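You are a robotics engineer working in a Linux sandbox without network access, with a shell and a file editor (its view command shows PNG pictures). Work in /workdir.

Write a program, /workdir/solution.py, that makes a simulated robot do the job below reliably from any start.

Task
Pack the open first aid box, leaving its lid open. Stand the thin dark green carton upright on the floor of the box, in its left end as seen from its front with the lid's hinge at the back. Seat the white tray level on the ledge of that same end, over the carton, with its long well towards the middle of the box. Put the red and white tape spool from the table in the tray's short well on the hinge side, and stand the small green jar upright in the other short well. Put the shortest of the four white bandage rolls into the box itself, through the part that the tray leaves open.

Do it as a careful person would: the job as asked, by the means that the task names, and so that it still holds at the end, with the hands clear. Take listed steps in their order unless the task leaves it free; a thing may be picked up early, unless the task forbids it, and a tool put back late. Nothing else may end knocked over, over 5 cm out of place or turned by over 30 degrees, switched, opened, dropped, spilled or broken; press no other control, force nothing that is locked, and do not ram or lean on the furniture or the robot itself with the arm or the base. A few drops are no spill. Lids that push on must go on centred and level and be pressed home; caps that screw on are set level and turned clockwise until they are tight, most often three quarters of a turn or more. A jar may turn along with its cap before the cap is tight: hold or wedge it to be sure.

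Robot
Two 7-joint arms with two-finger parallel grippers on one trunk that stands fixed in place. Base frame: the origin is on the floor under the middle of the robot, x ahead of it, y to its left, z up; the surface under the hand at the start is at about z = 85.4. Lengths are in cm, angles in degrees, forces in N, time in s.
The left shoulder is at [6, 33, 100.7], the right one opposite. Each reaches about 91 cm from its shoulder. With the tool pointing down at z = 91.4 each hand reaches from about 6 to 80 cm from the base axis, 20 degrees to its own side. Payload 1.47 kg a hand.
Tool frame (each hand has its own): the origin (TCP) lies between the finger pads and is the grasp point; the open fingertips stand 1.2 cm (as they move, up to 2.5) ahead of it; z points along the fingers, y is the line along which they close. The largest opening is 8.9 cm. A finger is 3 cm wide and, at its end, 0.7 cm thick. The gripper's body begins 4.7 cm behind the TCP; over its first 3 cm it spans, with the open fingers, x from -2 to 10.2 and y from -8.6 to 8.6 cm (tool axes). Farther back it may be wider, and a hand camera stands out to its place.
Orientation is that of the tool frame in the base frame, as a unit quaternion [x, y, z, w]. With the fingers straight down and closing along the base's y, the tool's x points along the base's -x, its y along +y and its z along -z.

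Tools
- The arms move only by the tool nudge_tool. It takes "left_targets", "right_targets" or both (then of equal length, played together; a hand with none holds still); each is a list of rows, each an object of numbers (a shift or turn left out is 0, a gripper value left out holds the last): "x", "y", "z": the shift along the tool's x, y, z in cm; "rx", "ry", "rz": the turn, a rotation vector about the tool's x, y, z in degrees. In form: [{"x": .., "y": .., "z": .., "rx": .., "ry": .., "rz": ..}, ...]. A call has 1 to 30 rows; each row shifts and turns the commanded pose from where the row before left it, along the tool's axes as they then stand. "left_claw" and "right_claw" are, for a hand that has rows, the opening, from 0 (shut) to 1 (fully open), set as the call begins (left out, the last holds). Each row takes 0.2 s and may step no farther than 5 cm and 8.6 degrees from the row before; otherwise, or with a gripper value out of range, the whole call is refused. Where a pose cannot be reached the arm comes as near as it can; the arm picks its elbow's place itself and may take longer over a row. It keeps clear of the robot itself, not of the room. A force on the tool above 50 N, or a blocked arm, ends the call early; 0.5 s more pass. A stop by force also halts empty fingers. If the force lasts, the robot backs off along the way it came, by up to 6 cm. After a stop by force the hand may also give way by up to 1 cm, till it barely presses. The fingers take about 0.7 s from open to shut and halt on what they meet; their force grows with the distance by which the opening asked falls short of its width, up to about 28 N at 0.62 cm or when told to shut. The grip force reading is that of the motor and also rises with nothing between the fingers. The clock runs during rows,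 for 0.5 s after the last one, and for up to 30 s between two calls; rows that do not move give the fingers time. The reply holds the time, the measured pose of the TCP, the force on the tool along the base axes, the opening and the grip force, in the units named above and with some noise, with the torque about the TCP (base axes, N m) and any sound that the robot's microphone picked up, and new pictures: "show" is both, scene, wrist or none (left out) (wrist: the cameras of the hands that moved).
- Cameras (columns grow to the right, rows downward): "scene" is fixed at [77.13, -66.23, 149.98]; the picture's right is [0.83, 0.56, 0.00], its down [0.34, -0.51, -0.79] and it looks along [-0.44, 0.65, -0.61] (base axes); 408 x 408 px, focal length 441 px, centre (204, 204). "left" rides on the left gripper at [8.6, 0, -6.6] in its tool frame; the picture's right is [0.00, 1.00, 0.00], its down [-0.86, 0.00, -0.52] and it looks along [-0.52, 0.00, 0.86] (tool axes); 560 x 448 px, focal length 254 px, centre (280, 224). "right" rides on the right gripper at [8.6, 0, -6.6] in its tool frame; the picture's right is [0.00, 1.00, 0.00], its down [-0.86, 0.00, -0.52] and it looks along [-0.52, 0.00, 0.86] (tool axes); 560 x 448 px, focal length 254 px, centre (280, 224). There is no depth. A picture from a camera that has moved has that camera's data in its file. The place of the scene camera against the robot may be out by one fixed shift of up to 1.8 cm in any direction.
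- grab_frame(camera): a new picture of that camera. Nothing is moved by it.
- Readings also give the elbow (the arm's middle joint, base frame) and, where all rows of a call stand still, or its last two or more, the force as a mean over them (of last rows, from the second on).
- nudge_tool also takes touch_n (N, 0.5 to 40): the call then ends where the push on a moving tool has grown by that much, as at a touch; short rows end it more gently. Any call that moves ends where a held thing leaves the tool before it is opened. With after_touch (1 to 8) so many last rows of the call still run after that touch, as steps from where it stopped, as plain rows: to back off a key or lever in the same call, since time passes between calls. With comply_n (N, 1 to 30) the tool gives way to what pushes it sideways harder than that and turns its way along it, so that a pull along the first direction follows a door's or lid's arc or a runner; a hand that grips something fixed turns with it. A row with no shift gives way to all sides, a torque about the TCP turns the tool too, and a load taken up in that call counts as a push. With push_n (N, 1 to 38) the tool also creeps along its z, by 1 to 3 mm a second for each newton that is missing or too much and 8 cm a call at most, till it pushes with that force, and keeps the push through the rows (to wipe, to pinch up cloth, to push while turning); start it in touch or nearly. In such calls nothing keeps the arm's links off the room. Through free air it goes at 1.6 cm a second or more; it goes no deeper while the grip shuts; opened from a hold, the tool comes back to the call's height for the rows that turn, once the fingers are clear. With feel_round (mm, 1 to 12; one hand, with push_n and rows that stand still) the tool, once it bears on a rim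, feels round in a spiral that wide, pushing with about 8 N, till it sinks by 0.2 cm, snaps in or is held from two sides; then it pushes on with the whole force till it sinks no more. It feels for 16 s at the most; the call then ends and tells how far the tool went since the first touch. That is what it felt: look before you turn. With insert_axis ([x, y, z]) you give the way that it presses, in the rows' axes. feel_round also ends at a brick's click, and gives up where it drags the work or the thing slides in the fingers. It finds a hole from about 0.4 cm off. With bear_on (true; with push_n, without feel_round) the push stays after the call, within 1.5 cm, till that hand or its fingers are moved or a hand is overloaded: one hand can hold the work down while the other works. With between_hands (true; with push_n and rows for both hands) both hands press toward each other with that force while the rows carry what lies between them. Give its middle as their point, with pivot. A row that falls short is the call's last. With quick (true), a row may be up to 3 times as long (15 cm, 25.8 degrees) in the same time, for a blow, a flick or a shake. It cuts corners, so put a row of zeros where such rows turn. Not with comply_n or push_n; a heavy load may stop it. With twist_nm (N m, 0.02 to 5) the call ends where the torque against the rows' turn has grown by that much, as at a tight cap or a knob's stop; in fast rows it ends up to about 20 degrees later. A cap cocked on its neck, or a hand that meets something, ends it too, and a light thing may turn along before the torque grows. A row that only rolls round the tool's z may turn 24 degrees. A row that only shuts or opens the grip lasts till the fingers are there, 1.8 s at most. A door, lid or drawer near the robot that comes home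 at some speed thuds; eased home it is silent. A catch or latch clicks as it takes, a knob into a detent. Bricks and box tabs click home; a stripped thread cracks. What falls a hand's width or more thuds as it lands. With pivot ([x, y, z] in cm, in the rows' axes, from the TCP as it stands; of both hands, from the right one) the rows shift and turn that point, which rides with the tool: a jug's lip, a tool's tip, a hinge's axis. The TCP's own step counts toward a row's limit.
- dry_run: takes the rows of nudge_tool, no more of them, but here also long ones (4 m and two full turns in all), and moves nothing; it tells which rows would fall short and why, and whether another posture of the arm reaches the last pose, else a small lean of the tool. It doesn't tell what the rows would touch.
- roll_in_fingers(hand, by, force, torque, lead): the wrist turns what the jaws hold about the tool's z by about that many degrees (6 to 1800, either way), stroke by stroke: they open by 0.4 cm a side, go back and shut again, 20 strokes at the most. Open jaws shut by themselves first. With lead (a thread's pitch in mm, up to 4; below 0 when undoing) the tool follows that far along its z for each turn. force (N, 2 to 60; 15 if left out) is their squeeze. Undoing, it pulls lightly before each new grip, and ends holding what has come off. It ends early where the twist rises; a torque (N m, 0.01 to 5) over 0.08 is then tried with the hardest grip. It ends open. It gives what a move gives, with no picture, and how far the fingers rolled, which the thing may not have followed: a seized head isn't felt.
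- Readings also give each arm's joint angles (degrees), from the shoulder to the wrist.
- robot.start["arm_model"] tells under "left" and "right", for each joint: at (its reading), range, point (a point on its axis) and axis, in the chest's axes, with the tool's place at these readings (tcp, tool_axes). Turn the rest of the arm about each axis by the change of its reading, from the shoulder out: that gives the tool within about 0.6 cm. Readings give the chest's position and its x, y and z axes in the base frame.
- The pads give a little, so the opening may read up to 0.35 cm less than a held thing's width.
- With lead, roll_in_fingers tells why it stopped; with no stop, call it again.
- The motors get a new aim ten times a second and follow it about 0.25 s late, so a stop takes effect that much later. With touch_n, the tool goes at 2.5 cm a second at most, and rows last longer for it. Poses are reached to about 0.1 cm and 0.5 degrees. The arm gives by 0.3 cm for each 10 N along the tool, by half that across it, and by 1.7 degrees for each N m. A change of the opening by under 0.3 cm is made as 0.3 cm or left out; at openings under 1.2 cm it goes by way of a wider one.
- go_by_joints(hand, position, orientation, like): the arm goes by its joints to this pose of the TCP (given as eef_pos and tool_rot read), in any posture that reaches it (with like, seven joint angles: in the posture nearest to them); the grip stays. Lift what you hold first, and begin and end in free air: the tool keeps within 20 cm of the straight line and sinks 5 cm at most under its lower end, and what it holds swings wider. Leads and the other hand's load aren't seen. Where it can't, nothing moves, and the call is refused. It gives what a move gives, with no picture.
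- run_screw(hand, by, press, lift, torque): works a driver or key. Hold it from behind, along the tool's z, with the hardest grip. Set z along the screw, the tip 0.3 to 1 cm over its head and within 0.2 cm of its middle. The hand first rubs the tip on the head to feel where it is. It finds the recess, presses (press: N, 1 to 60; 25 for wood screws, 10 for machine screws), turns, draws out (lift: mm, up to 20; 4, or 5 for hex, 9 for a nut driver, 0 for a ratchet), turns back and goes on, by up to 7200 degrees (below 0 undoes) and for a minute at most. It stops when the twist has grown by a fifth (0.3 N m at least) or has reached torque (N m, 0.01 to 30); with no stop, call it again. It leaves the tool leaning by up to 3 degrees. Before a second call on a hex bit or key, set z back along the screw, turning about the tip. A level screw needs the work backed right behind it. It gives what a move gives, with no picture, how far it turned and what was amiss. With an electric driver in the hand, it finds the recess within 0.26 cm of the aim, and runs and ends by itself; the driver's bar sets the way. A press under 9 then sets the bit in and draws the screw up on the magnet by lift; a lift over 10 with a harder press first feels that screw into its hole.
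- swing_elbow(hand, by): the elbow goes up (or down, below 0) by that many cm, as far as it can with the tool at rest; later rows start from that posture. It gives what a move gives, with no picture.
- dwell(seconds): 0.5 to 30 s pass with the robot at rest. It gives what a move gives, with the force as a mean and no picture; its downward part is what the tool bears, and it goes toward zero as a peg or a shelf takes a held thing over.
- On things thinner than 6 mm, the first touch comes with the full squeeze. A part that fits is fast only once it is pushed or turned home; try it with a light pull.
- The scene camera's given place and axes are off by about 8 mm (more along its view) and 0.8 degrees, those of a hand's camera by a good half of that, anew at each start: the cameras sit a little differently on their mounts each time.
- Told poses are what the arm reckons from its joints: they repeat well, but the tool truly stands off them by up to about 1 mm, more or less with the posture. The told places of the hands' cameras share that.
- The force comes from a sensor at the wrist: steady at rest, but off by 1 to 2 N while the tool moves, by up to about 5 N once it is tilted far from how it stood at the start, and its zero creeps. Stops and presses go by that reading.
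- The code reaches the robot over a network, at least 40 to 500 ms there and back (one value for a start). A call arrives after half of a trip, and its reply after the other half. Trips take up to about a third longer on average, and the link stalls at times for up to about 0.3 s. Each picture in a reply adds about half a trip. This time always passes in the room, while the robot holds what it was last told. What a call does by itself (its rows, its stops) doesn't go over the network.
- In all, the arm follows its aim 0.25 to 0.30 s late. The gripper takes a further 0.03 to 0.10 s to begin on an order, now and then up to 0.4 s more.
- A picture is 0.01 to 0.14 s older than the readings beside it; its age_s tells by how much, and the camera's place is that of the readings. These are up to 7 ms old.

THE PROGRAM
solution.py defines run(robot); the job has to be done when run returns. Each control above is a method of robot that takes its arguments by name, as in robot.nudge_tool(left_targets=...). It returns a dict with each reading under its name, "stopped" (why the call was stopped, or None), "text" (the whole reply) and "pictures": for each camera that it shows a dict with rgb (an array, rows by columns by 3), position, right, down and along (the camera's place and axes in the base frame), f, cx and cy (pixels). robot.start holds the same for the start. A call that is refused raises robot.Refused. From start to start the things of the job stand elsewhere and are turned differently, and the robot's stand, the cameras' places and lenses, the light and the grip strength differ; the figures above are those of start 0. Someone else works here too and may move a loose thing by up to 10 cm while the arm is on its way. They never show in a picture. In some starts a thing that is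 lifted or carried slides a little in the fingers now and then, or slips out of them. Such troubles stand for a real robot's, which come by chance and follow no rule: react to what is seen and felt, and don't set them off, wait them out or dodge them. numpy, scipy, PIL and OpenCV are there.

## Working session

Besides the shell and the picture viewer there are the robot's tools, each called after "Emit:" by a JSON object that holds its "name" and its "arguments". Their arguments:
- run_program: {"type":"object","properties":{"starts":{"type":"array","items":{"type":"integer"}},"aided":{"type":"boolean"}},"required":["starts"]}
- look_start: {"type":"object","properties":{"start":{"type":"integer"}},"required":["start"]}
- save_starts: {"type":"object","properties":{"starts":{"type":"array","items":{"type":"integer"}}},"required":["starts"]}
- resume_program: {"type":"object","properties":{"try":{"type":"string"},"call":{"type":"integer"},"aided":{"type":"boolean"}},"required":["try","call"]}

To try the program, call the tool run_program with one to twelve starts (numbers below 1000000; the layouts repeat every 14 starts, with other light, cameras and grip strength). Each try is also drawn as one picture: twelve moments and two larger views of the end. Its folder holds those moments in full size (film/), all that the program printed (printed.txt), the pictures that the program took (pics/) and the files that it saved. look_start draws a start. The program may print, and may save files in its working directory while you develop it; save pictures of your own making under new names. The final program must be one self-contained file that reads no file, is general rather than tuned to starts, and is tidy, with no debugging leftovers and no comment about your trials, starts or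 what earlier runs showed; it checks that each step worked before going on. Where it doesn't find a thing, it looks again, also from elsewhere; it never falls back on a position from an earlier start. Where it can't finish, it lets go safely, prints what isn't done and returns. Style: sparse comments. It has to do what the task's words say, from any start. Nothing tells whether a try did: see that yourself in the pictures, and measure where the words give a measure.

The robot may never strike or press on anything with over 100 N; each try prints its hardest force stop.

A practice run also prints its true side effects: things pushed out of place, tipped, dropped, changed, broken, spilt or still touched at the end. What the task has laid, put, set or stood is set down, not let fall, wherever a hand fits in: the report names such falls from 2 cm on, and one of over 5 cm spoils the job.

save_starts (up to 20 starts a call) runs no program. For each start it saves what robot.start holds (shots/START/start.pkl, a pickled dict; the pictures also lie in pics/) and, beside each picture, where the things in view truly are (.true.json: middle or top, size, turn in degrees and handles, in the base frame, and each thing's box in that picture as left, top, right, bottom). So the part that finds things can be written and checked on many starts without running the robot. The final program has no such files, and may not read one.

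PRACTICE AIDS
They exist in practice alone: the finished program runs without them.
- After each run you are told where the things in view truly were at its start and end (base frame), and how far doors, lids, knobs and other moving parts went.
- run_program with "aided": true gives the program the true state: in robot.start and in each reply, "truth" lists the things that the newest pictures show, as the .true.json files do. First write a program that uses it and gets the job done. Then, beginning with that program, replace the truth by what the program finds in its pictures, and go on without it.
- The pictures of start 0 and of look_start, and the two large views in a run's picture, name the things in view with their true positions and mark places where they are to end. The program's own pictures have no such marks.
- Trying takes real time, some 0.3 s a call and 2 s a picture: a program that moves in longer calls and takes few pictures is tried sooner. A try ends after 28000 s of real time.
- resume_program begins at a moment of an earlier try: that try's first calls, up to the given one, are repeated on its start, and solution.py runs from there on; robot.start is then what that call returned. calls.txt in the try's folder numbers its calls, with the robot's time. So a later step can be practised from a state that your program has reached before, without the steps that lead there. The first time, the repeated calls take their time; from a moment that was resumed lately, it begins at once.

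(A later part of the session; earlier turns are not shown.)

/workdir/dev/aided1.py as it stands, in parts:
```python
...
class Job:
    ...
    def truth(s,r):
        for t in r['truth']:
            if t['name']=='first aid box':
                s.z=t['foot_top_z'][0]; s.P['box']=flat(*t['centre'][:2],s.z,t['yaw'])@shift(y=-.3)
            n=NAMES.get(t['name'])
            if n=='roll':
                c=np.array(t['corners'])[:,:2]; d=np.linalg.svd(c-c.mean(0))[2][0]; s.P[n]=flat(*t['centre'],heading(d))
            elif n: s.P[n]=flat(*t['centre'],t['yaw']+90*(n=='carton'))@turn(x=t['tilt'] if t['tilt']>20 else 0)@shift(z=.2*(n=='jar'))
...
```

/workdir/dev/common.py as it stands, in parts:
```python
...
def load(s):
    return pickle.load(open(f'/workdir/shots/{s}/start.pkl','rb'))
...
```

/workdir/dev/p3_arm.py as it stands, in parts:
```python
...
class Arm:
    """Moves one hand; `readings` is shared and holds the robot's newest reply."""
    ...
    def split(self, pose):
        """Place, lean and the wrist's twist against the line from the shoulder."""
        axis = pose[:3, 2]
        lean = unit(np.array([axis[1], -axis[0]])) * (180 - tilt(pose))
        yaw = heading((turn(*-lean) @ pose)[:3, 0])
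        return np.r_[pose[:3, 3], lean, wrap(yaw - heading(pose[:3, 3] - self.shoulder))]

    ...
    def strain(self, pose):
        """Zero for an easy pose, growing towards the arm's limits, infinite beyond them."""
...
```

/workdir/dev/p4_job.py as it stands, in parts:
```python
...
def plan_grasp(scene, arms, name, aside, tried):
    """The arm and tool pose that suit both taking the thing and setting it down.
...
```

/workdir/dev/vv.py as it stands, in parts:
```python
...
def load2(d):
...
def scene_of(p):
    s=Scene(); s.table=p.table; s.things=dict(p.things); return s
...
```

```bash
cd /workdir/dev; sed -n 44,52p ../runs/012_start45/calls.txt | cut -c1-600; grep -rn "dry_run" *.py | head -5; python - <<'E'
from vv import *
s=load(0); m=s['arm_model']['left']
for k in m: print(k,m[k])
for n,t in truth(0).items():
    if 'left end' in n or 'well' in n or 'ledge' in n: print(t)
class R: start=s
rd_=dict(s); A=[Arm(R,h,rd_) for h in('left','right')]
ps=load2('012_start45'); sc=scene_of(ps[17]); sc.spots['carton']=np.array([37.5,9.2]); t=time.time()
a,T=plan_grasp(sc,A,'carton',True,[]); print(a.name,a.split(T),T,a.strain(T),time.time()-t,sc.things['carton'])
E
```

```text
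44 102.5 s nudge_tool
45 102.7 s grab_frame
46 107.1 s nudge_tool
47 113.3 s nudge_tool
48 114.6 s nudge_tool
49 115.7 s nudge_tool
50 120.9 s nudge_tool
51 121.1 s grab_frame
52 122.9 s nudge_tool
at [32.51, -8.19, 5.83, 92.1, 0.81, 95.89, -141.43]
range [[-175.0, 175.0], [-116.0, 118.0], [-175.0, 175.0], [-3.0, 181.0], [-175.0, 175.0], [-95.0, 178.0], [-175.0, 175.0]]
point [[6.0, 33.0, 0.0], [6.0, 33.0, 0.0], [2.48, 35.24, 29.0], [6.55, 32.01, 29.75], [32.55, 11.29, 41.06], [32.55, 11.29, 41.06], [38.53, 6.56, 31.38]]
axis [[0.0, 0.0, -1.0], [0.5375, 0.8433, 0.0], [0.1201, -0.0765, -0.9898], [0.6194, 0.7849, 0.0145], [-0.7797, 0.6172, -0.1053], [0.6207, 0.7841, 0.0004], [-0.0023, 0.0013, 1.0]]
slides [False, False, False, False, False, False, False]
tcp [38.57, 6.54, 16.4]
tool_axes [[-1.0, -0.0036, -0.0023], [-0.0036, 1.0, -0.0013], [0.0023, -0.0013, -1.0]]
{'name': 'left end of the first aid box', 'top': [58.4, 1.8, 85.7], 'size': [9.8, 11.6], 'yaw': -93.0}
{'name': 'first aid box ledge', 'top': [58.4, 1.9, 94.7], 'size': [12.6, 14.8], 'yaw': -93.0}
{'name': "tray's back well", 'top': [29.9, -2.7, 85.7], 'size': [7.4, 6.2], 'yaw': 34.0}
{'name': "tray's front well", 'top': [33.8, -8.6, 85.7], 'size': [7.4, 6.2], 'yaw': 34.0}
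right [ 30.76   9.85  88.13 -22.18 -39.16  90.52] [[-0.62  0.49  0.62 30.76]
 [ 0.35  0.87 -0.35  9.85]
 [-0.71  0.   -0.71 88.13]
 [ 0.    0.    0.    1.  ]] 0.00014852146350381574 0.5694115161895752 [[-0.49 -0.   -0.87 31.71]
 [-0.87  0.    0.49  9.32]
 [-0.    1.   -0.   86.31]
 [ 0.    0.    0.    1.  ]]
```

```bash
cd /workdir/dev; ls -la; cat b.sh; wc -l p*.py; cat p1_geom.py
```

```text
total 236
drwxr-xr-x 4 agent agent  4096 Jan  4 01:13 .
drwxr-xr-x 7 agent agent  4096 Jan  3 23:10 ..
-rw-r--r-- 1 agent agent  8392 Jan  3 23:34 aided1.py
-rw-r--r-- 1 agent agent   206 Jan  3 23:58 b.sh
-rw-r--r-- 1 agent agent  1833 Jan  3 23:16 ba.py
-rw-r--r-- 1 agent agent  1909 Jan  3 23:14 common.py
-rw-r--r-- 1 agent agent  1888 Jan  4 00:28 dbg.py
-rw-r--r-- 1 agent agent  1922 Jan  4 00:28 drop.py
-rw-r--r-- 1 agent agent  2114 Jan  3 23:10 explib.py
-rw-r--r-- 1 agent agent  4436 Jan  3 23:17 learn.py
-rw-r--r-- 1 agent agent   276 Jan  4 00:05 m2.py
-rw-r--r-- 1 agent agent   419 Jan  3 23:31 ml.py
-rw-r--r-- 1 agent agent  1347 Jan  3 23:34 mock.py
-rw-r--r-- 1 agent agent   219 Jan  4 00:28 mode.py
-rw-r--r-- 1 agent agent   530 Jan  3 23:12 mp.py
drwxr-xr-x 2 agent agent  4096 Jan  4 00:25 old
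-rw-r--r-- 1 agent agent  6838 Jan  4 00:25 p1_geom.py
-rw-r--r-- 1 agent agent 23039 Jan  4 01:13 p2_vision.py
-rw-r--r-- 1 agent agent  4812 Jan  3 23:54 p3_arm.py
-rw-r--r-- 1 agent agent 26572 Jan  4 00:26 p4_job.py
-rw-r--r-- 1 agent agent   627 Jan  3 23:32 t1.py
-rw-r--r-- 1 agent agent  1525 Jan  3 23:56 t10.py
-rw-r--r-- 1 agent agent  1799 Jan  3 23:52 t11.py
-rw-r--r-- 1 agent agent   783 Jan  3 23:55 t12.py
-rw-r--r-- 1 agent agent  1685 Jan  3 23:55 t13.py
-rw-r--r-- 1 agent agent  1126 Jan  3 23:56 t14.py
-rw-r--r-- 1 agent agent   437 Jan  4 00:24 t15.py
-rw-r--r-- 1 agent agent   887 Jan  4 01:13 t16.py
-rw-r--r-- 1 agent agent  1254 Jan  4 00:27 t17.py
-rw-r--r-- 1 agent agent   492 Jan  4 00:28 t18.py
-rw-r--r-- 1 agent agent   700 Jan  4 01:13 t19.py
-rw-r--r-- 1 agent agent   941 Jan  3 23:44 t2.py
-rw-r--r-- 1 agent agent   506 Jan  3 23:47 t3.py
-rw-r--r-- 1 agent agent   479 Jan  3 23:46 t4.py
-rw-r--r-- 1 agent agent  2234 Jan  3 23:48 t5.py
-rw-r--r-- 1 agent agent   358 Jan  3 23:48 t6.py
-rw-r--r-- 1 agent agent  1092 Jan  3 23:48 t7.py
-rw-r--r-- 1 agent agent   862 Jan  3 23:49 t8.py
-rw-r--r-- 1 agent agent  1063 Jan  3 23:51 t9.py
-rw-r--r-- 1 agent agent   990 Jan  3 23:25 t_roll.py
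-rw-r--r-- 1 agent agent  1020 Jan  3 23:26 t_roll2.py
drwxr-xr-x 2 agent agent  4096 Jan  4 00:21 v
-rw-r--r-- 1 agent agent  3461 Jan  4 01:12 vv.py
cd /workdir/dev; cat p1_geom.py p2_vision.py p3_arm.py p4_job.py "$@" > ../solution.py; python -m pyflakes ../solution.py 2>/dev/null; python -c "import sys; sys.path.insert(0,'/workdir'); import solution"
  183 p1_geom.py
  486 p2_vision.py
  106 p3_arm.py
  564 p4_job.py
 1339 total
"""Packs the open first aid box: carton, tray, tape spool, jar and the shortest bandage roll.

Lengths are in cm and angles in degrees; poses are 4 x 4 matrices in the base frame.
"""
from collections import namedtuple
from copy import copy
from itertools import product

import cv2
import numpy as np
from scipy.optimize import least_squares
from scipy.spatial import cKDTree
from scipy.spatial.transform import Rotation

inv, norm = np.linalg.inv, np.linalg.norm


class Trouble(Exception):
    """A step did not go as planned."""


# ---------------------------------------------------------------- poses

def shift(x=0.0, y=0.0, z=0.0):
    pose = np.eye(4)
    pose[:3, 3] = x, y, z
    return pose


def turn(x=0.0, y=0.0, z=0.0):
    pose = np.eye(4)
    pose[:3, :3] = cv2.Rodrigues(np.radians(np.array([x, y, z], float)))[0]
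    return pose


def flat(x, y, z, yaw):
    return shift(x, y, z) @ turn(z=yaw)


def apply(pose, points):
    return np.asarray(points, float) @ pose[:3, :3].T + pose[:3, 3]


def rotvec(pose):
    return Rotation.from_matrix(pose[:3, :3]).as_rotvec(degrees=True)


def heading(vector):
    return np.degrees(np.arctan2(vector[1], vector[0]))


def tilt(pose):
    return np.degrees(np.arccos(np.clip(pose[2, 2], -1, 1)))


def wrap(angle):
    return (angle + 180) % 360 - 180


def unit(vectors):
    return vectors / np.maximum(norm(vectors, axis=-1, keepdims=True), 1e-9)


def apart(a, b):
    return norm(a[:3, 3] - b[:3, 3])


def pointing(point, yaw, pitch):
    """Tool pose with the fingers down; a positive pitch raises the camera's side."""
    return flat(*point, yaw) @ turn(x=180) @ turn(y=pitch)


# ---------------------------------------------------------------- shapes
# The box's frame lies under its middle, x to its right end and y to the hinge.
# Every other thing has its frame in its middle; the tray's x points to its long well.

FLOOR, LEDGE, RIM = 0.3, 9.25, 12.6
LID = shift(0, 9.0, 12.4) @ turn(x=65)
HALF = {'carton': (3.27, 1.08, 3.08), 'tray': (6.33, 7.4, 1.57), 'spool': (2.1, 2.1, 1.35),
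        'jar': (2.15, 2.15, 2.7), 'roll': (3.35, 1.3, 1.25), 'blue carton': (3.1, 3.5, 3.3)}
ROUND = ('spool', 'jar')
TRAY_SEAT = shift(-6.3, 0, LEDGE + 1.57)
TRAY_FLOOR = -1.27
CARTON_PLACE = -6.3, 0, FLOOR + HALF['carton'][2]
WELLS = {'spool': (-1.6, 3.55, TRAY_FLOOR + HALF['spool'][2]), 'jar': (-1.6, -3.45, TRAY_FLOOR + HALF['jar'][2])}
TRAY_WALLS = [((0, 7.2, 0), (6.2, 0.2, 1.57)), ((0, -7.2, 0), (6.2, 0.2, 1.57)),
              ((6.15, 0, 0), (0.2, 7.3, 1.57)), ((-6.0, 0, 0), (0.25, 7.3, 1.57)),
              ((2.65, 0, -0.15), (0.12, 7.2, 1.42)), ((-1.7, 0, -0.2), (4.4, 0.12, 1.37))]


def corners(half, centre=(0, 0, 0)):
    return np.array(list(product((-1, 1), repeat=3))) * half + centre


def circle(radius, z, count=36):
    angle = np.arange(count) * 2 * np.pi / count
    return np.c_[radius * np.cos(angle), radius * np.sin(angle), np.full(count, z)]


SOLID = {name: np.array(list(product((-1, 0, 1), (-1, 0, 1), (-1, 1)))) * half for name, half in HALF.items()}
SOLID.update(
    box=corners((13.7, 8.3, RIM / 2), (0, 0, RIM / 2)),
    spool=np.r_[circle(2.1, -1.35), circle(2.1, 1.35)],
    jar=np.r_[circle(1.7, -2.7), circle(2.11, -2.15), circle(2.11, -0.3), circle(1.76, 2.65)],
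    roll=np.r_[apply(turn(y=90), np.r_[circle(1.3, -2, 16), circle(1.3, 2, 16)]), corners((3.35, 1.4, 0.05))])


def outside(*excess):
    """Signed distance from a block, given how far the points lie beyond it along each axis."""
    excess = np.array(excess)
    return norm(np.maximum(excess, 0), axis=0) + np.minimum(excess.max(0), 0)


def block_distance(points, half, centre=(0, 0, 0)):
    return outside(*(abs(points - centre) - half).T)


def beyond_ledge(points):
    """How far points in the box's frame lie outside the ledge's inner edge, seen from above."""
    y = abs(points[..., 1])
    x = abs(points[..., 0]) + 0.89 * np.minimum(y / 6.79, 1) ** 2
    return outside(x - 10.02, y - 4.65) - 2.14


def behind_walls(points, eye):
    """Tells which points in the box's frame are hidden from the eye by its walls."""
    at_rim = beyond_ledge(points + (eye - points) * (RIM - points[..., 2:]) / np.maximum(eye[2] - points[..., 2:], 1))
    return (points[..., 2] < RIM - 0.7) & np.where(beyond_ledge(points) < 0.8, at_rim > 0.6, at_rim < 1.6)


def box_distance(points):
    out, z = beyond_ledge(points), points[:, 2]
    lid = apply(inv(LID), points)
    return np.min([outside(np.maximum(0.045 * (z - LEDGE) - out, out - 0.6), z - LEDGE),
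                   outside(abs(out - 1.05) - 0.45, abs(z - 10.8) - 1.8),
                   block_distance(lid, (14, 9.1, 3.6), (0, 9.1, -3.1)),
                   block_distance(lid, (3.8, 1.2, 1.5), (0, 17.2, 1.3))], axis=0)


def thing_distance(name, points):
    if name == 'box':
        return box_distance(points)
    if name == 'tray':
        return np.min([block_distance(points, half, centre) for centre, half in TRAY_WALLS], axis=0)
    if name in ROUND:
        return outside(norm(points[:, :2], axis=1) - HALF[name][0], abs(points[:, 2]) - HALF[name][2])
    return block_distance(points, HALF[name])


def fingertip(opening):
    """How far the fingertips stand ahead of the TCP."""
    return np.sqrt(5.5 ** 2 - (opening / 2 - 0.9) ** 2) - 3.0


def finger_parts(opening):
    """Pad, backing and linkage of both fingers, as point sets in the tool's frame."""
    tip, y = fingertip(opening), opening / 2
    angle = np.arcsin((y - 0.9) / 5.5) + 0.53
    knuckle = np.array([3.5 + 5.35 * np.sin(angle), -9.1 + 5.35 * np.cos(angle)])
    joint = np.array([y + 2.9, tip - 5.5])
    link = [joint, (joint + knuckle) / 2, knuckle, (knuckle + (4.8, -9)) / 2, (1.4, -7.6)]
    parts = [list(product((-1.5, 0, 1.5), (y, y + 0.7), tip - np.array([0, 1.4, 2.8, 4.2]))),
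             list(product((-0.95, 0.95), (y + 0.7, y + 1.4), tip - np.array([1.1, 2.6, 4.1]))),
             [(x, *p) for x in (-0.8, 0.8) for p in link] + list(product((-1.5, 1.5), (y + 0.4, y + 1.8), [tip - 4.3]))]
    return [np.array(part) * (1, side, 1) for part in parts for side in (1, -1)]


def hand_body():
    section = circle(1, 0, 24)[:, :2]
    section = np.sign(section) * abs(section) ** 0.75
    levels = -np.array([4.7, 5.5, 6.5, 7.5, 8.5, 9.5, 10.5, 11.5, 13, 15, 18, 21, 25, 29, 33])
    rings = [np.c_[section * (np.interp(-z, (4.7, 6, 13, 18, 21), (2.3, 3.1, 3.8, 3.8, 4.6)),
                              np.interp(-z, (4.7, 5.5), (4.5, 5.1))), np.full(24, z)] for z in levels]
    camera = apply(shift(9.3, 0, -7.9) @ turn(y=-31), corners((1.4, 1.4, 1.4)))
    bracket = [np.linspace((3.6, y, -11.6), (8, y, -8.6), 7) for y in (-0.5, 0.5)]
    return np.vstack(rings + [camera] + bracket)


HAND_BODY, OPEN = hand_body(), 8.9


def hand_points(opening):
    return np.vstack(finger_parts(opening) + [HAND_BODY])
```

```bash
cd /workdir/dev; cat p2_vision.py
```

```text
# ---------------------------------------------------------------- pictures

def blur(image, sigma):
    return cv2.GaussianBlur(image, (0, 0), sigma)


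def disc(radius):
    return cv2.getStructuringElement(cv2.MORPH_ELLIPSE, (2 * int(radius) + 1,) * 2)


def ramp(values, zero, one):
    return np.clip((values - zero) / (one - zero), 0, 1)


def sample(image, pixels):
    rows = pixels.reshape(-1, *pixels.shape[-2:]).astype(np.float32)
    return cv2.remap(image, rows, None, cv2.INTER_LINEAR).reshape(pixels.shape[:-1])


class Camera:
    """What is learnt about a hand's camera: how it sits on its mount, and its white balance."""

    def __init__(self):
        self.mount = np.eye(4)
        self.gain = None


class Picture:
    def __init__(self, shot, camera, tool, opening):
        self.camera, self.tool = camera, tool
        self.raw = shot['rgb'].astype(np.float32)
        self.told = shift(*shot['position'])
        self.told[:3, :3] = np.c_[shot['right'], shot['down'], shot['along']]
        self.focal, self.centre = shot['f'], np.array([shot['cx'], shot['cy']]) - 0.5
        self.fingers = [apply(tool, part) for part in finger_parts(opening)]
        self.channels, self.box = {}, None
        self.mask_hand()

    def mask_hand(self):
        self.free = np.zeros(self.raw.shape[:2], np.uint8)
        self.free[2:-32, 2:-2] = 1
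        self.free = self.without(self.fingers, 4).free

    @property
    def pose(self):
        return self.told @ self.camera.mount

    def project(self, points):
        seen = apply(inv(self.pose), points)
        return seen[..., :2] / np.maximum(seen[..., 2:], 0.5) * self.focal + self.centre

    def at_height(self, pixel, z):
        ray = self.pose[:3, :3] @ np.r_[pixel - self.centre, self.focal]
        return self.pose[:3, 3] + ray * (z - self.pose[2, 3]) / min(ray[2], -1)

    def scale(self, pose):
        """Pixels per cm at that place."""
        return self.focal / max((inv(self.pose) @ pose)[2, 3], 3)

    def walled_off(self, points):
        if self.box is None:
            return np.zeros(points.shape[:-1], bool)
        return behind_walls(apply(inv(self.box), points), (inv(self.box) @ self.pose)[:3, 3])

    def shows(self, points):
        return (sample(self.free, self.project(points)) > 0) & ~self.walled_off(points)

    def without(self, solids, margin=3):
        """The same picture with all that lies behind these point sets left out."""
        covered = np.zeros_like(self.free)
        for points in solids:
            cv2.fillConvexPoly(covered, cv2.convexHull(self.project(points).round().astype(np.int32)), 1)
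        other = copy(self)
        other.free = self.free & ~cv2.dilate(covered, disc(margin))
        return other

    def channel(self, name):
        if name not in self.channels:
            self.channels[name] = CHANNELS[name](*cv2.split(self.raw * self.camera.gain.astype(np.float32)))
        return self.channels[name]


def wood_gain(raw):
    """Gains that bring the table's wood to a standard colour."""
    r, g, b = cv2.split(blur(raw, 2))
    wood = raw[(r > 1.15 * b) & (g > 1.15 * b) & (r > 0.85 * g) & (g > 35)]
    return np.array([0.9, 0.75, 0.45]) / np.percentile(wood, 65, axis=0) if len(wood) > 2000 else np.full(3, 1 / 170)


def ratio(a, b):
    return np.log((blur(a, 1) + 0.04) / (blur(b, 1) + 0.04))


def lightness(r, g, b):
    return 2.5 * np.log((r + g + b) / 3 + 0.1)


def greenness(r, g, b):
    """Zero for wood, white and grey alike."""
    return (ratio(g, r) + 0.33 * ratio(g, b)) * ramp(ratio(g, b), 0.08, 0.2)


def dark_green(r, g, b):
    """With the print filled in."""
    value = 0.35 * ramp((r + g + b) / 3, 0.7, 0.1) + 0.25 * ramp(greenness(r, g, b), 0.02, 0.3)
    return cv2.morphologyEx(value, cv2.MORPH_CLOSE, disc(5))


def whiteness(r, g, b):
    return 1.5 * ramp((b - 0.55 * r) / (b + 0.25), 0, 0.5)


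def redness(r, g, b):
    return 0.6 * ramp(ratio(r, g), 0.25, 1.0)


def blueness(r, g, b):
    return 0.5 * ramp(ratio(b, r), -0.04, 0.2) * ramp(g, 0.1, 0.2)


def coolness(r, g, b):
    """High for the tray, which is bluer than the box, and low again for the blue carton."""
    return 0.4 * ramp(ratio(b, r), BOX_TINT, BOX_TINT + 0.11) * ramp(ratio(b, r), 0.25, 0.1)


BOX_TINT = -0.19
CHANNELS = {'light': lightness, 'white': whiteness, 'green': greenness, 'dark green': dark_green, 'red': redness,
            'blue': blueness, 'cool': coolness, 'tint': lambda r, g, b: ratio(b, r),
            'cool white': lambda *rgb: coolness(*rgb) + np.minimum(whiteness(*rgb), 0.5),
            'red or white': lambda *rgb: np.maximum(redness(*rgb), whiteness(*rgb))}


# ---------------------------------------------------------------- outlines
# An outline runs anticlockwise; its sign is 1 where the channel is brighter inside.

def quarter(length, width, radius, bow):
    arc = np.radians(np.linspace(0, 90, 9))
    y = np.r_[np.linspace(0.25, width - radius, 9)[:-1], width - radius * (1 - np.sin(arc)), np.full(16, width)]
    x = np.r_[np.full(8, length), length - radius * (1 - np.cos(arc)), np.linspace(length - radius, 0.25, 17)[1:]]
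    return np.c_[x - bow * (y / width) ** 2 * np.minimum(x / (length - radius), 1), y]


def left_end(*shape):
    return np.r_[quarter(*shape)[::-1] * (-1, 1), -quarter(*shape)]


def edge(z, *lines):
    """Points and tangents of level lines."""
    lines = [np.c_[line, np.full(len(line), z)] for line in lines]
    return np.vstack(lines), np.vstack([unit(np.gradient(line, axis=0)) for line in lines])


def box_ring(z, *shape):
    return edge(z, left_end(*shape), -left_end(*shape))


def tray_ring(z, back, front, width, radius):
    return edge(z, left_end(back + front, width, radius, 0.89) + (front, 0),
                np.linspace((front, 0.3 - width), (front, width - 0.3), 25))


RIM_OUTSIDE = box_ring(12.29, 13.67, 8.29, 2.98, 0.9)
RIM_INSIDE = box_ring(12.03, 13.02, 7.65, 2.69, 0.91)
BOX_BANDS = [(box_ring(9.32, 12.7, 7.32, 2.48, 0.89), 1), (box_ring(9.25, 12.16, 6.79, 2.14, 0.89), -1),
             (box_ring(0.44, 11.76, 6.37, 1.88, 0.9), 1), (box_ring(0.05, 11.21, 5.84, 1.56, 0.89), -1)]
TRAY_OUTSIDE = tray_ring(1.57, 6.29, 6.37, 7.42, 2.53)
TRAY_INSIDE = tray_ring(1.57, 6.09, 6.17, 7.2, 2.38)
TRAY_BOTTOM = tray_ring(-1.24, 5.77, 5.86, 6.88, 2.21)
TRAY_HULL = np.r_[TRAY_OUTSIDE[0], tray_ring(-1.5, 5.95, 6.04, 7.08, 2.35)[0]]
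TRAY_POSTS = TRAY_HULL.reshape(2, -1, 3)[:, ::5].reshape(-1, 3)
TRAY_CROSS_WALL = edge(1.32, np.linspace((2.76, -6.6), (2.76, 6.6), 22), np.linspace((2.55, 6.6), (2.55, -6.6), 22))
TRAY_MIDDLE_WALL = edge(1.12, np.linspace((2.2, 0.13), (-5.5, 0.13), 18), np.linspace((-5.5, -0.13), (2.2, -0.13), 18))


def inward(ring, eye):
    """How far the eye stands inside each point's wall."""
    return np.cross(ring[1], eye - ring[0])[:, 2]


def only(ring, keep):
    return ring[0][keep], ring[1][keep]


def box_edges(eye):
    return [(RIM_OUTSIDE, 'white', 1), (RIM_INSIDE, 'light', -1),
            *((only(ring, ~behind_walls(ring[0], eye)), 'light', sign) for ring, sign in BOX_BANDS)]


def tray_edges(eye):
    outline = silhouette(TRAY_HULL, eye, 100), 'cool white', 1
    if eye[2] < 5:
        return [outline]
    return [outline, (only(TRAY_INSIDE, inward(TRAY_INSIDE, eye) > 1), 'light', -1),
            (only(TRAY_BOTTOM, inward(TRAY_BOTTOM, eye) > 1), 'light', 1),
            (TRAY_CROSS_WALL, 'light', 1), (TRAY_MIDDLE_WALL, 'light', 1)]


def rectangle(z, length, width):
    ends = np.array([(1, -1), (1, 1), (-1, 1), (-1, -1), (1, -1)]) * (length, width)
    return edge(z, *(np.linspace(a, b, 14)[1:-1] for a, b in zip(ends, ends[1:])))


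def finger_edges():
    lines = np.array([[(-1.4, -4.44, -1.8), (-1.4, -4.44, 0.8)], [(-1.1, -4.5, 1.1), (1.1, -4.5, 1.1)],
                      [(1.45, -4.7, 1.1), (1.45, -5.0, 1.1)], [(1.45, -5.24, 0.9), (1.45, -5.24, 0.2)]])
    lines = [np.linspace(*ends, 6) for ends in np.r_[lines, lines[:, ::-1] * (1, -1, 1)]]
    return [((line, unit(np.gradient(line, axis=0))), 'light', -1) for line in lines]


def silhouette(vertices, eye, count=56):
    right = unit(np.cross((0.01, 0.02, 1), eye))
    seen = (vertices - eye) @ np.c_[right, np.cross(unit(eye), right), -unit(eye)]
    seen = (seen[:, :2] / np.maximum(seen[:, 2:], 0.5)).astype(np.float32)
    order = cv2.convexHull(seen, returnPoints=False).ravel()
    order = np.r_[order, order[0]]
    length = np.r_[0, np.cumsum(norm(np.diff(seen[order], axis=0), axis=1))]
    place = np.interp((np.arange(count) + 0.5) / count * length[-1], length, np.arange(len(order)))
    start, end = vertices[order[place.astype(int)]], vertices[order[place.astype(int) + 1]]
    return start + (end - start) * (place % 1)[:, None], unit(end - start)


def edges_of(name, eye):
    """Outlines of a thing as seen from the eye, each with its channel and sign."""
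    if name == 'fingers':
        return finger_edges()
    if name == 'box':
        return box_edges(eye)
    if name == 'tray':
        return tray_edges(eye)
    if name == 'blue carton':
        return [(rectangle(3.3, 3.1, 3.5), 'blue', 1)]
    if name == 'spool' and abs(unit(eye)[2]) > 0.55:
        return [(silhouette(circle(1.77, np.copysign(1.31, eye[2])), eye), 'red', 1)]
    solid = SOLID[name]
    if name == 'carton':
        # A face that is seen at a grazing angle mirrors its surroundings.
        solid = solid[(np.sign(solid) * (eye - solid)).max(axis=1) > 0.22 * norm(eye) - 4 * (norm(eye) < 8)]
    return [(silhouette(solid, eye), {'spool': 'red or white', 'roll': 'white'}.get(name, 'dark green'), 1)]


# ---------------------------------------------------------------- fitting

class Match:
    """A thing's edges in one picture, sought within `reach` cm of where the pose puts them."""

    def __init__(self, picture, name, pose, reach):
        self.picture, self.sought = picture, 0
        reach = np.clip(round(reach * picture.scale(pose)), 2, 24)
        across = np.arange(-reach - 1.5, reach + 1.6, 0.5)
        found = [np.zeros((0, 7))]
        for (points, tangents), channel, sign in edges_of(name, (inv(pose) @ picture.pose)[:3, 3]):
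            if len(points):
                pixels = picture.project(apply(pose, points))
                along = unit(picture.project(apply(pose, points + 0.01 * tangents)) - pixels)
                normals = along[:, ::-1] * (1, -1)
                lines = pixels[:, None] + normals[:, None] * across[:, None]
                profile = np.mean([sample(picture.channel(channel), lines + along[:, None] * side)
                                   for side in (-1.5, -0.5, 0.5, 1.5)], axis=0)
                free = sample(picture.free, lines) > 0
                slope = sign * (profile[:, 4:] - profile[:, :-4]) * (free[:, 4:] & free[:, :-4])
                peak = slope[:, 1:-1].argmax(axis=1) + 1
                before, top, after = (slope[np.arange(len(peak)), peak + i] for i in (-1, 0, 1))
                offset = across[peak + 2] + 0.25 * (before - after) / np.minimum(before - 2 * top + after, -1e-4)
                shown = free[:, len(across) // 2 - 4] & free[:, len(across) // 2 + 4]
                shown &= ~picture.walled_off(apply(pose, points))
                good = shown & (top > 0.05) & (top >= np.maximum(before, after)) & (np.minimum(before, after) > 0)
                found.append(np.c_[points, pixels + normals * offset[:, None], normals][good])
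                self.sought += shown.sum()
        self.points, self.pixels, self.normals = np.split(np.vstack(found), (3, 5), axis=1)

    def misses(self, pose):
        return ((self.picture.project(apply(pose, self.points)) - self.pixels) * self.normals).sum(axis=1)


def nudged(pose, change):
    """Shifts a pose along the base's axes and turns it about its own origin."""
    return shift(*pose[:3, 3] + change[:3]) @ turn(*change[3:]) @ shift(*-pose[:3, 3]) @ pose


def softened(misses, scale):
    return np.sign(misses) * np.sqrt(np.log1p((misses / scale) ** 2))


def support(pictures, name, pose):
    """The share of the thing's visible edges that lie where the pose puts them."""
    matches = [Match(picture, name, pose, 0.2) for picture in pictures]
    hits = [m.points[abs(m.misses(pose)) < max(1.2, 0.13 * m.picture.scale(pose)), 0] for m in matches]
    hits, sought = np.concatenate(hits + [[]]), max(sum(m.sought for m in matches), 25)
    if name == 'roll':
        # A longer roll fits as well, but only at one end.
        return min(len(hits), 9 * (hits > 3.2).sum(), 9 * (hits < -3.2).sum()) / sought
    return len(hits) / sought


LEVEL, LOOSE = (1, 1, 0, 0, 0, 15), (1, 1, 1, 15, 15, 15)


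def fit(pictures, name, pose, slack, reaches=(0.8, 0.4, 0.2)):
    """Moves the pose onto the edges; `slack` is how freely it may shift and turn."""
    change, slack = np.zeros(np.count_nonzero(slack)), np.diag(slack)[np.flatnonzero(slack)]
    for reach in reaches:
        matches = [Match(picture, name, nudged(pose, change @ slack), reach) for picture in pictures]
        scales = [0.4 + 0.3 * reach * picture.scale(pose) for picture in pictures]

        def residuals(values):
            moved = nudged(pose, values @ slack)
            return np.concatenate([softened(m.misses(moved), scale) for m, scale in zip(matches, scales)] + [values])
        change = least_squares(residuals, change, max_nfev=10, xtol=1e-3).x
    return nudged(pose, change @ slack)


def best_fit(pictures, name, poses, slack, reaches=(0.6, 0.3, 0.2)):
    """Support and pose of the best of several fits."""
    fits = [fit(pictures, name, pose, slack, reaches) for pose in poses]
    return max(((support(pictures, name, pose), pose) for pose in fits), key=lambda result: result[0])


def calibrate(camera, pictures, box):
    """Fits the box's pose together with the way the camera sits on its mount."""
    rims, tips = [], []
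    for picture in pictures:
        nearby = [box @ shift(x, y) for x, y in ((0, 0), (0.8, 0.8), (0.8, -0.8), (-0.8, 0.8), (-0.8, -0.8))]
        rims.append(Match(picture, 'box', best_fit([picture], 'box', nearby, (1, 1, 1, 1, 1, 3))[1], 0.2))
        picture.free[:] = 1
        tips.append(Match(picture, 'fingers', fit([picture], 'fingers', picture.tool, np.ones(6)), 0.2))

    def residuals(values):
        camera.mount = nudged(np.eye(4), values[4:])
        return np.concatenate([m.misses(box @ flat(*values[:4])) for m in rims]
                              + [m.misses(m.picture.tool) for m in tips] + [3 * values[4:]] * 9)
    values = least_squares(residuals, np.zeros(10), loss='soft_l1').x
    camera.mount = nudged(np.eye(4), values[4:])
    inside = plan_grid(box @ shift(z=RIM), 12, 7, 0.3)
    tint = np.median([sample(picture.channel('tint'), picture.project(inside)) for picture in pictures])
    camera.gain *= np.exp((tint - BOX_TINT) * np.array([0.53, 0, -0.53]))
    for picture in pictures:
        picture.channels.clear()
        picture.mask_hand()
    return box @ flat(*values[:4])


# ---------------------------------------------------------------- finding

def search_outline(picture, ring, z, yaws, count=4, density=2.5):
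    """The likeliest level poses of a white outline whose frame lies at height z."""
    x, y = np.meshgrid(np.arange(5, 95, 1 / density), np.arange(-65, 55, 1 / density))
    grid = np.dstack([x, y, np.full_like(x, z + ring[0][0, 2])])
    pixels = picture.project(grid)
    plan = blur(sample(blur(picture.channel('white'), 1), pixels), 0.7)
    slope = np.dstack(np.gradient(plan)[::-1]) * cv2.erode(sample(picture.free, pixels), disc(2))[..., None]
    slope = (slope / (norm(slope, axis=2, keepdims=True) + 0.06)).astype(np.float32)
    size = int(norm(ring[0][:, :2], axis=1).max() * density) + 2
    scores = []
    for yaw in yaws:
        cells = (apply(turn(z=yaw), ring[0])[:, :2] * density).round().astype(int) + size
        stamp = np.zeros((2 * size + 1, 2 * size + 1, 2), np.float32)
        np.add.at(stamp, (cells[:, 1], cells[:, 0]), apply(turn(z=yaw + 90), ring[1])[:, :2])
        scores.append(cv2.matchTemplate(slope, stamp, cv2.TM_CCORR))
    scores, poses = np.array(scores), []
    for _ in range(count):
        k, row, column = np.unravel_index(scores.argmax(), scores.shape)
        poses.append(flat(*grid[row + size, column + size, :2], z, yaws[k]))
        scores[abs(wrap(yaws - yaws[k])) < 40, max(row - 5, 0):row + 6, max(column - 5, 0):column + 6] = 0
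    return poses


def search_blobs(picture, name, level):
    """Poses in which the thing could stand or lie on that level, wherever its colour shows."""
    channel, threshold = {'spool': ('red', 0.04), 'blue carton': ('blue', 0.25)}.get(name, ('green', 0.07))
    mask = (blur(picture.channel(channel), 2.5) > threshold) & picture.free
    rests = [(HALF[name][2], turn(z=yaw)) for yaw in ((0,) if name in ROUND else range(0, 180, 30))]
    if name != 'blue carton':
        rests += [(HALF[name][1], turn(z=yaw) @ turn(x=90)) for yaw in range(0, 180, 45)]
    if name == 'jar':
        rests += [(above, rest @ turn(x=180)) for above, rest in rests]
    if name == 'spool':
        mask = cv2.morphologyEx(mask, cv2.MORPH_CLOSE, disc(7))
    poses = []
    for left, top, width, height, area in cv2.connectedComponentsWithStats(mask)[2][1:]:
        for above, rest in rests:
            pose = shift(*picture.at_height(np.array([left + width / 2, top + height / 2]), level + above)) @ rest
            if 2.5 < area / picture.scale(pose) ** 2 < 130 and 15 < pose[0, 3] < 90 and abs(pose[1, 3]) < 60:
                poses.append(pose)
    return poses


def guesses(pictures, name, levels):
    """Poses in which the thing may be resting on one of these levels."""
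    for picture, level in product(pictures, levels):
        if name == 'box':
            yield from search_outline(picture, RIM_OUTSIDE, level, np.arange(-180, 0, 3), 2)
        elif name == 'tray':
            yield from search_outline(picture, TRAY_OUTSIDE, level + HALF[name][2], np.arange(0, 360, 5), 4)
        elif name == 'roll':
            yield from search_outline(picture, rectangle(0, 3.35, 1.38), level + HALF[name][2], np.arange(-90, 90, 10), 4)
        else:
            yield from search_blobs(picture, name, level)


def tumbled_tray(pictures, near, count=4000):
    """Poses of any tilt around that point in which the tray fills its patch of colour in all the pictures."""
    gaps, random = [], np.random.default_rng(len(pictures))
    for picture in pictures:
        beside = picture.without([apply(picture.box, SOLID['box'])]).free > 0
        mask = (blur(picture.channel('cool'), 1.5) > 0.17) | (beside & (picture.channel('white') > 0.25))
        mask = cv2.medianBlur(mask.astype(np.uint8), 9)
        gap = cv2.distanceTransform(1 - mask, cv2.DIST_L2, 3) - cv2.distanceTransform(mask, cv2.DIST_L2, 3)
        gaps.append(gap / picture.scale(shift(*near)))

    def miss(picture, gap, points):
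        """Each piece of wall has either its top or its foot on the outline."""
        off = sample(gap, picture.project(points)).reshape(len(points), 2, -1).max(axis=1)
        return np.where(picture.shows(points).reshape(len(points), 2, -1).all(axis=1), abs(np.clip(off, -2, 5)), 1)

    def cost(places, turns):
        points = TRAY_POSTS @ turns.transpose(0, 2, 1) + places[:, None]
        local = apply(inv(pictures[0].box), points.reshape(-1, 3))
        sunk = np.clip(-np.minimum(box_distance(local), local[:, 2]), 0, 5).reshape(len(places), -1)
        return np.mean([miss(*view, points) for view in zip(pictures, gaps)], axis=(0, 2)) + sunk.mean(axis=1)

    places = near + random.uniform(-1, 1, (count, 3)) * (15, 15, 8)
    turns = Rotation.from_quat(random.normal(size=(count, 4))).as_matrix()
    costs = cost(places, turns)
    for spread in np.geomspace(2, 0.1, 150):
        trial = (places + spread * random.normal(size=places.shape),
                 Rotation.from_rotvec(spread / 6 * random.normal(size=places.shape)).as_matrix() @ turns)
        trial_costs = cost(*trial)
        better = trial_costs < costs
        places[better], turns[better], costs[better] = trial[0][better], trial[1][better], trial_costs[better]
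        keep = costs.argsort()[:max(int(0.95 * len(costs)), 60)]
        places, turns, costs = places[keep], turns[keep], costs[keep]
    # Its outline hardly tells which way round it is.
    return [shift(*places[i]) @ turn(*rotvec(turns[i])) @ turn(z=yaw) @ turn(x=180 * (turns[i, 2, 2] < 0))
            for i, yaw in product((0, 1, 2, 4, 8, 16, 32), range(0, 360, 90))]


def find(pictures, name, poses, slack=LEVEL, least=0.66):
    """Fits the thing from each of these poses; returns the best fit, or None if none has that much support."""
    tried, best = [], None
    for guess in poses:
        if any(apart(guess, other) < 1 and abs(guess - other)[:3, :3].max() < 0.1 for other in tried):
            continue
        tried.append(guess)
        views = [picture for picture in pictures if picture.shows(apply(guess, SOLID[name])).mean() > 0.6]
        if len(views) > (slack is LOOSE):
            pose = fit(views, name, guess, slack, (1.4, 0.7, 0.3, 0.2))
            score = support(views, name, pose) - 0.08 * (tilt(pose) > 45) - 0.1 * (len(views) < len(pictures[:2]))
            if score > least:
                best, least = pose, score
    return best


def top_by_print(pictures, carton):
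    """Turns a lying carton's frame so that z points to its top, where the first white line of print is."""
    line = list(product(np.arange(-1.5, 1.6, 0.1), [np.copysign(1.1, carton[2, 1])], np.arange(1.8, 2.4, 0.1)))
    return max((carton @ turn(y=angle) for angle in range(0, 360, 90)),
               key=lambda pose: np.mean([sample(p.channel('light'), p.project(apply(pose, line))) for p in pictures]))


def plan_grid(pose, length, width, step):
    x, y = np.meshgrid(np.arange(-length, length, step), np.arange(-width, width, step))
    return apply(pose, np.dstack([x, y, np.zeros_like(x)]))


def roll_on_floor(picture):
    """Where a roll lies in the box, or None; it is bluer than the floor, through which the table shows."""
    grid = plan_grid(picture.box @ shift(z=FLOOR + HALF['roll'][2]), 11.6, 6.2, 0.2)
    seen = picture.shows(grid)
    if seen.sum() < 500:
        return None
    tint = sample(blur(picture.channel('tint'), 2), picture.project(grid))
    bluer = (seen & (tint > np.percentile(tint[seen], 35) + 0.04)).astype(np.uint8)
    points = grid[cv2.morphologyEx(bluer, cv2.MORPH_OPEN, disc(4)) > 0]
    if len(points) < 120:
        return None
    return flat(*points.mean(axis=0), heading(np.linalg.eigh(np.cov(points[:, :2].T))[1][:, 1]))


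def white_clutter(pictures, name, pose, table):
    """Points in the white things that lie around this one."""
    grid = plan_grid(shift(*pose[:2, 3], table + 1.3), 12, 12, 0.4)
    white = np.min([sample(p.channel('white') * p.free, p.project(grid)) for p in pictures], axis=0) > 0.6
    points = grid[cv2.erode(white.astype(np.uint8), disc(2)) > 0]
    return cKDTree(points[thing_distance(name, apply(inv(pose), points)) > 0.5])
```

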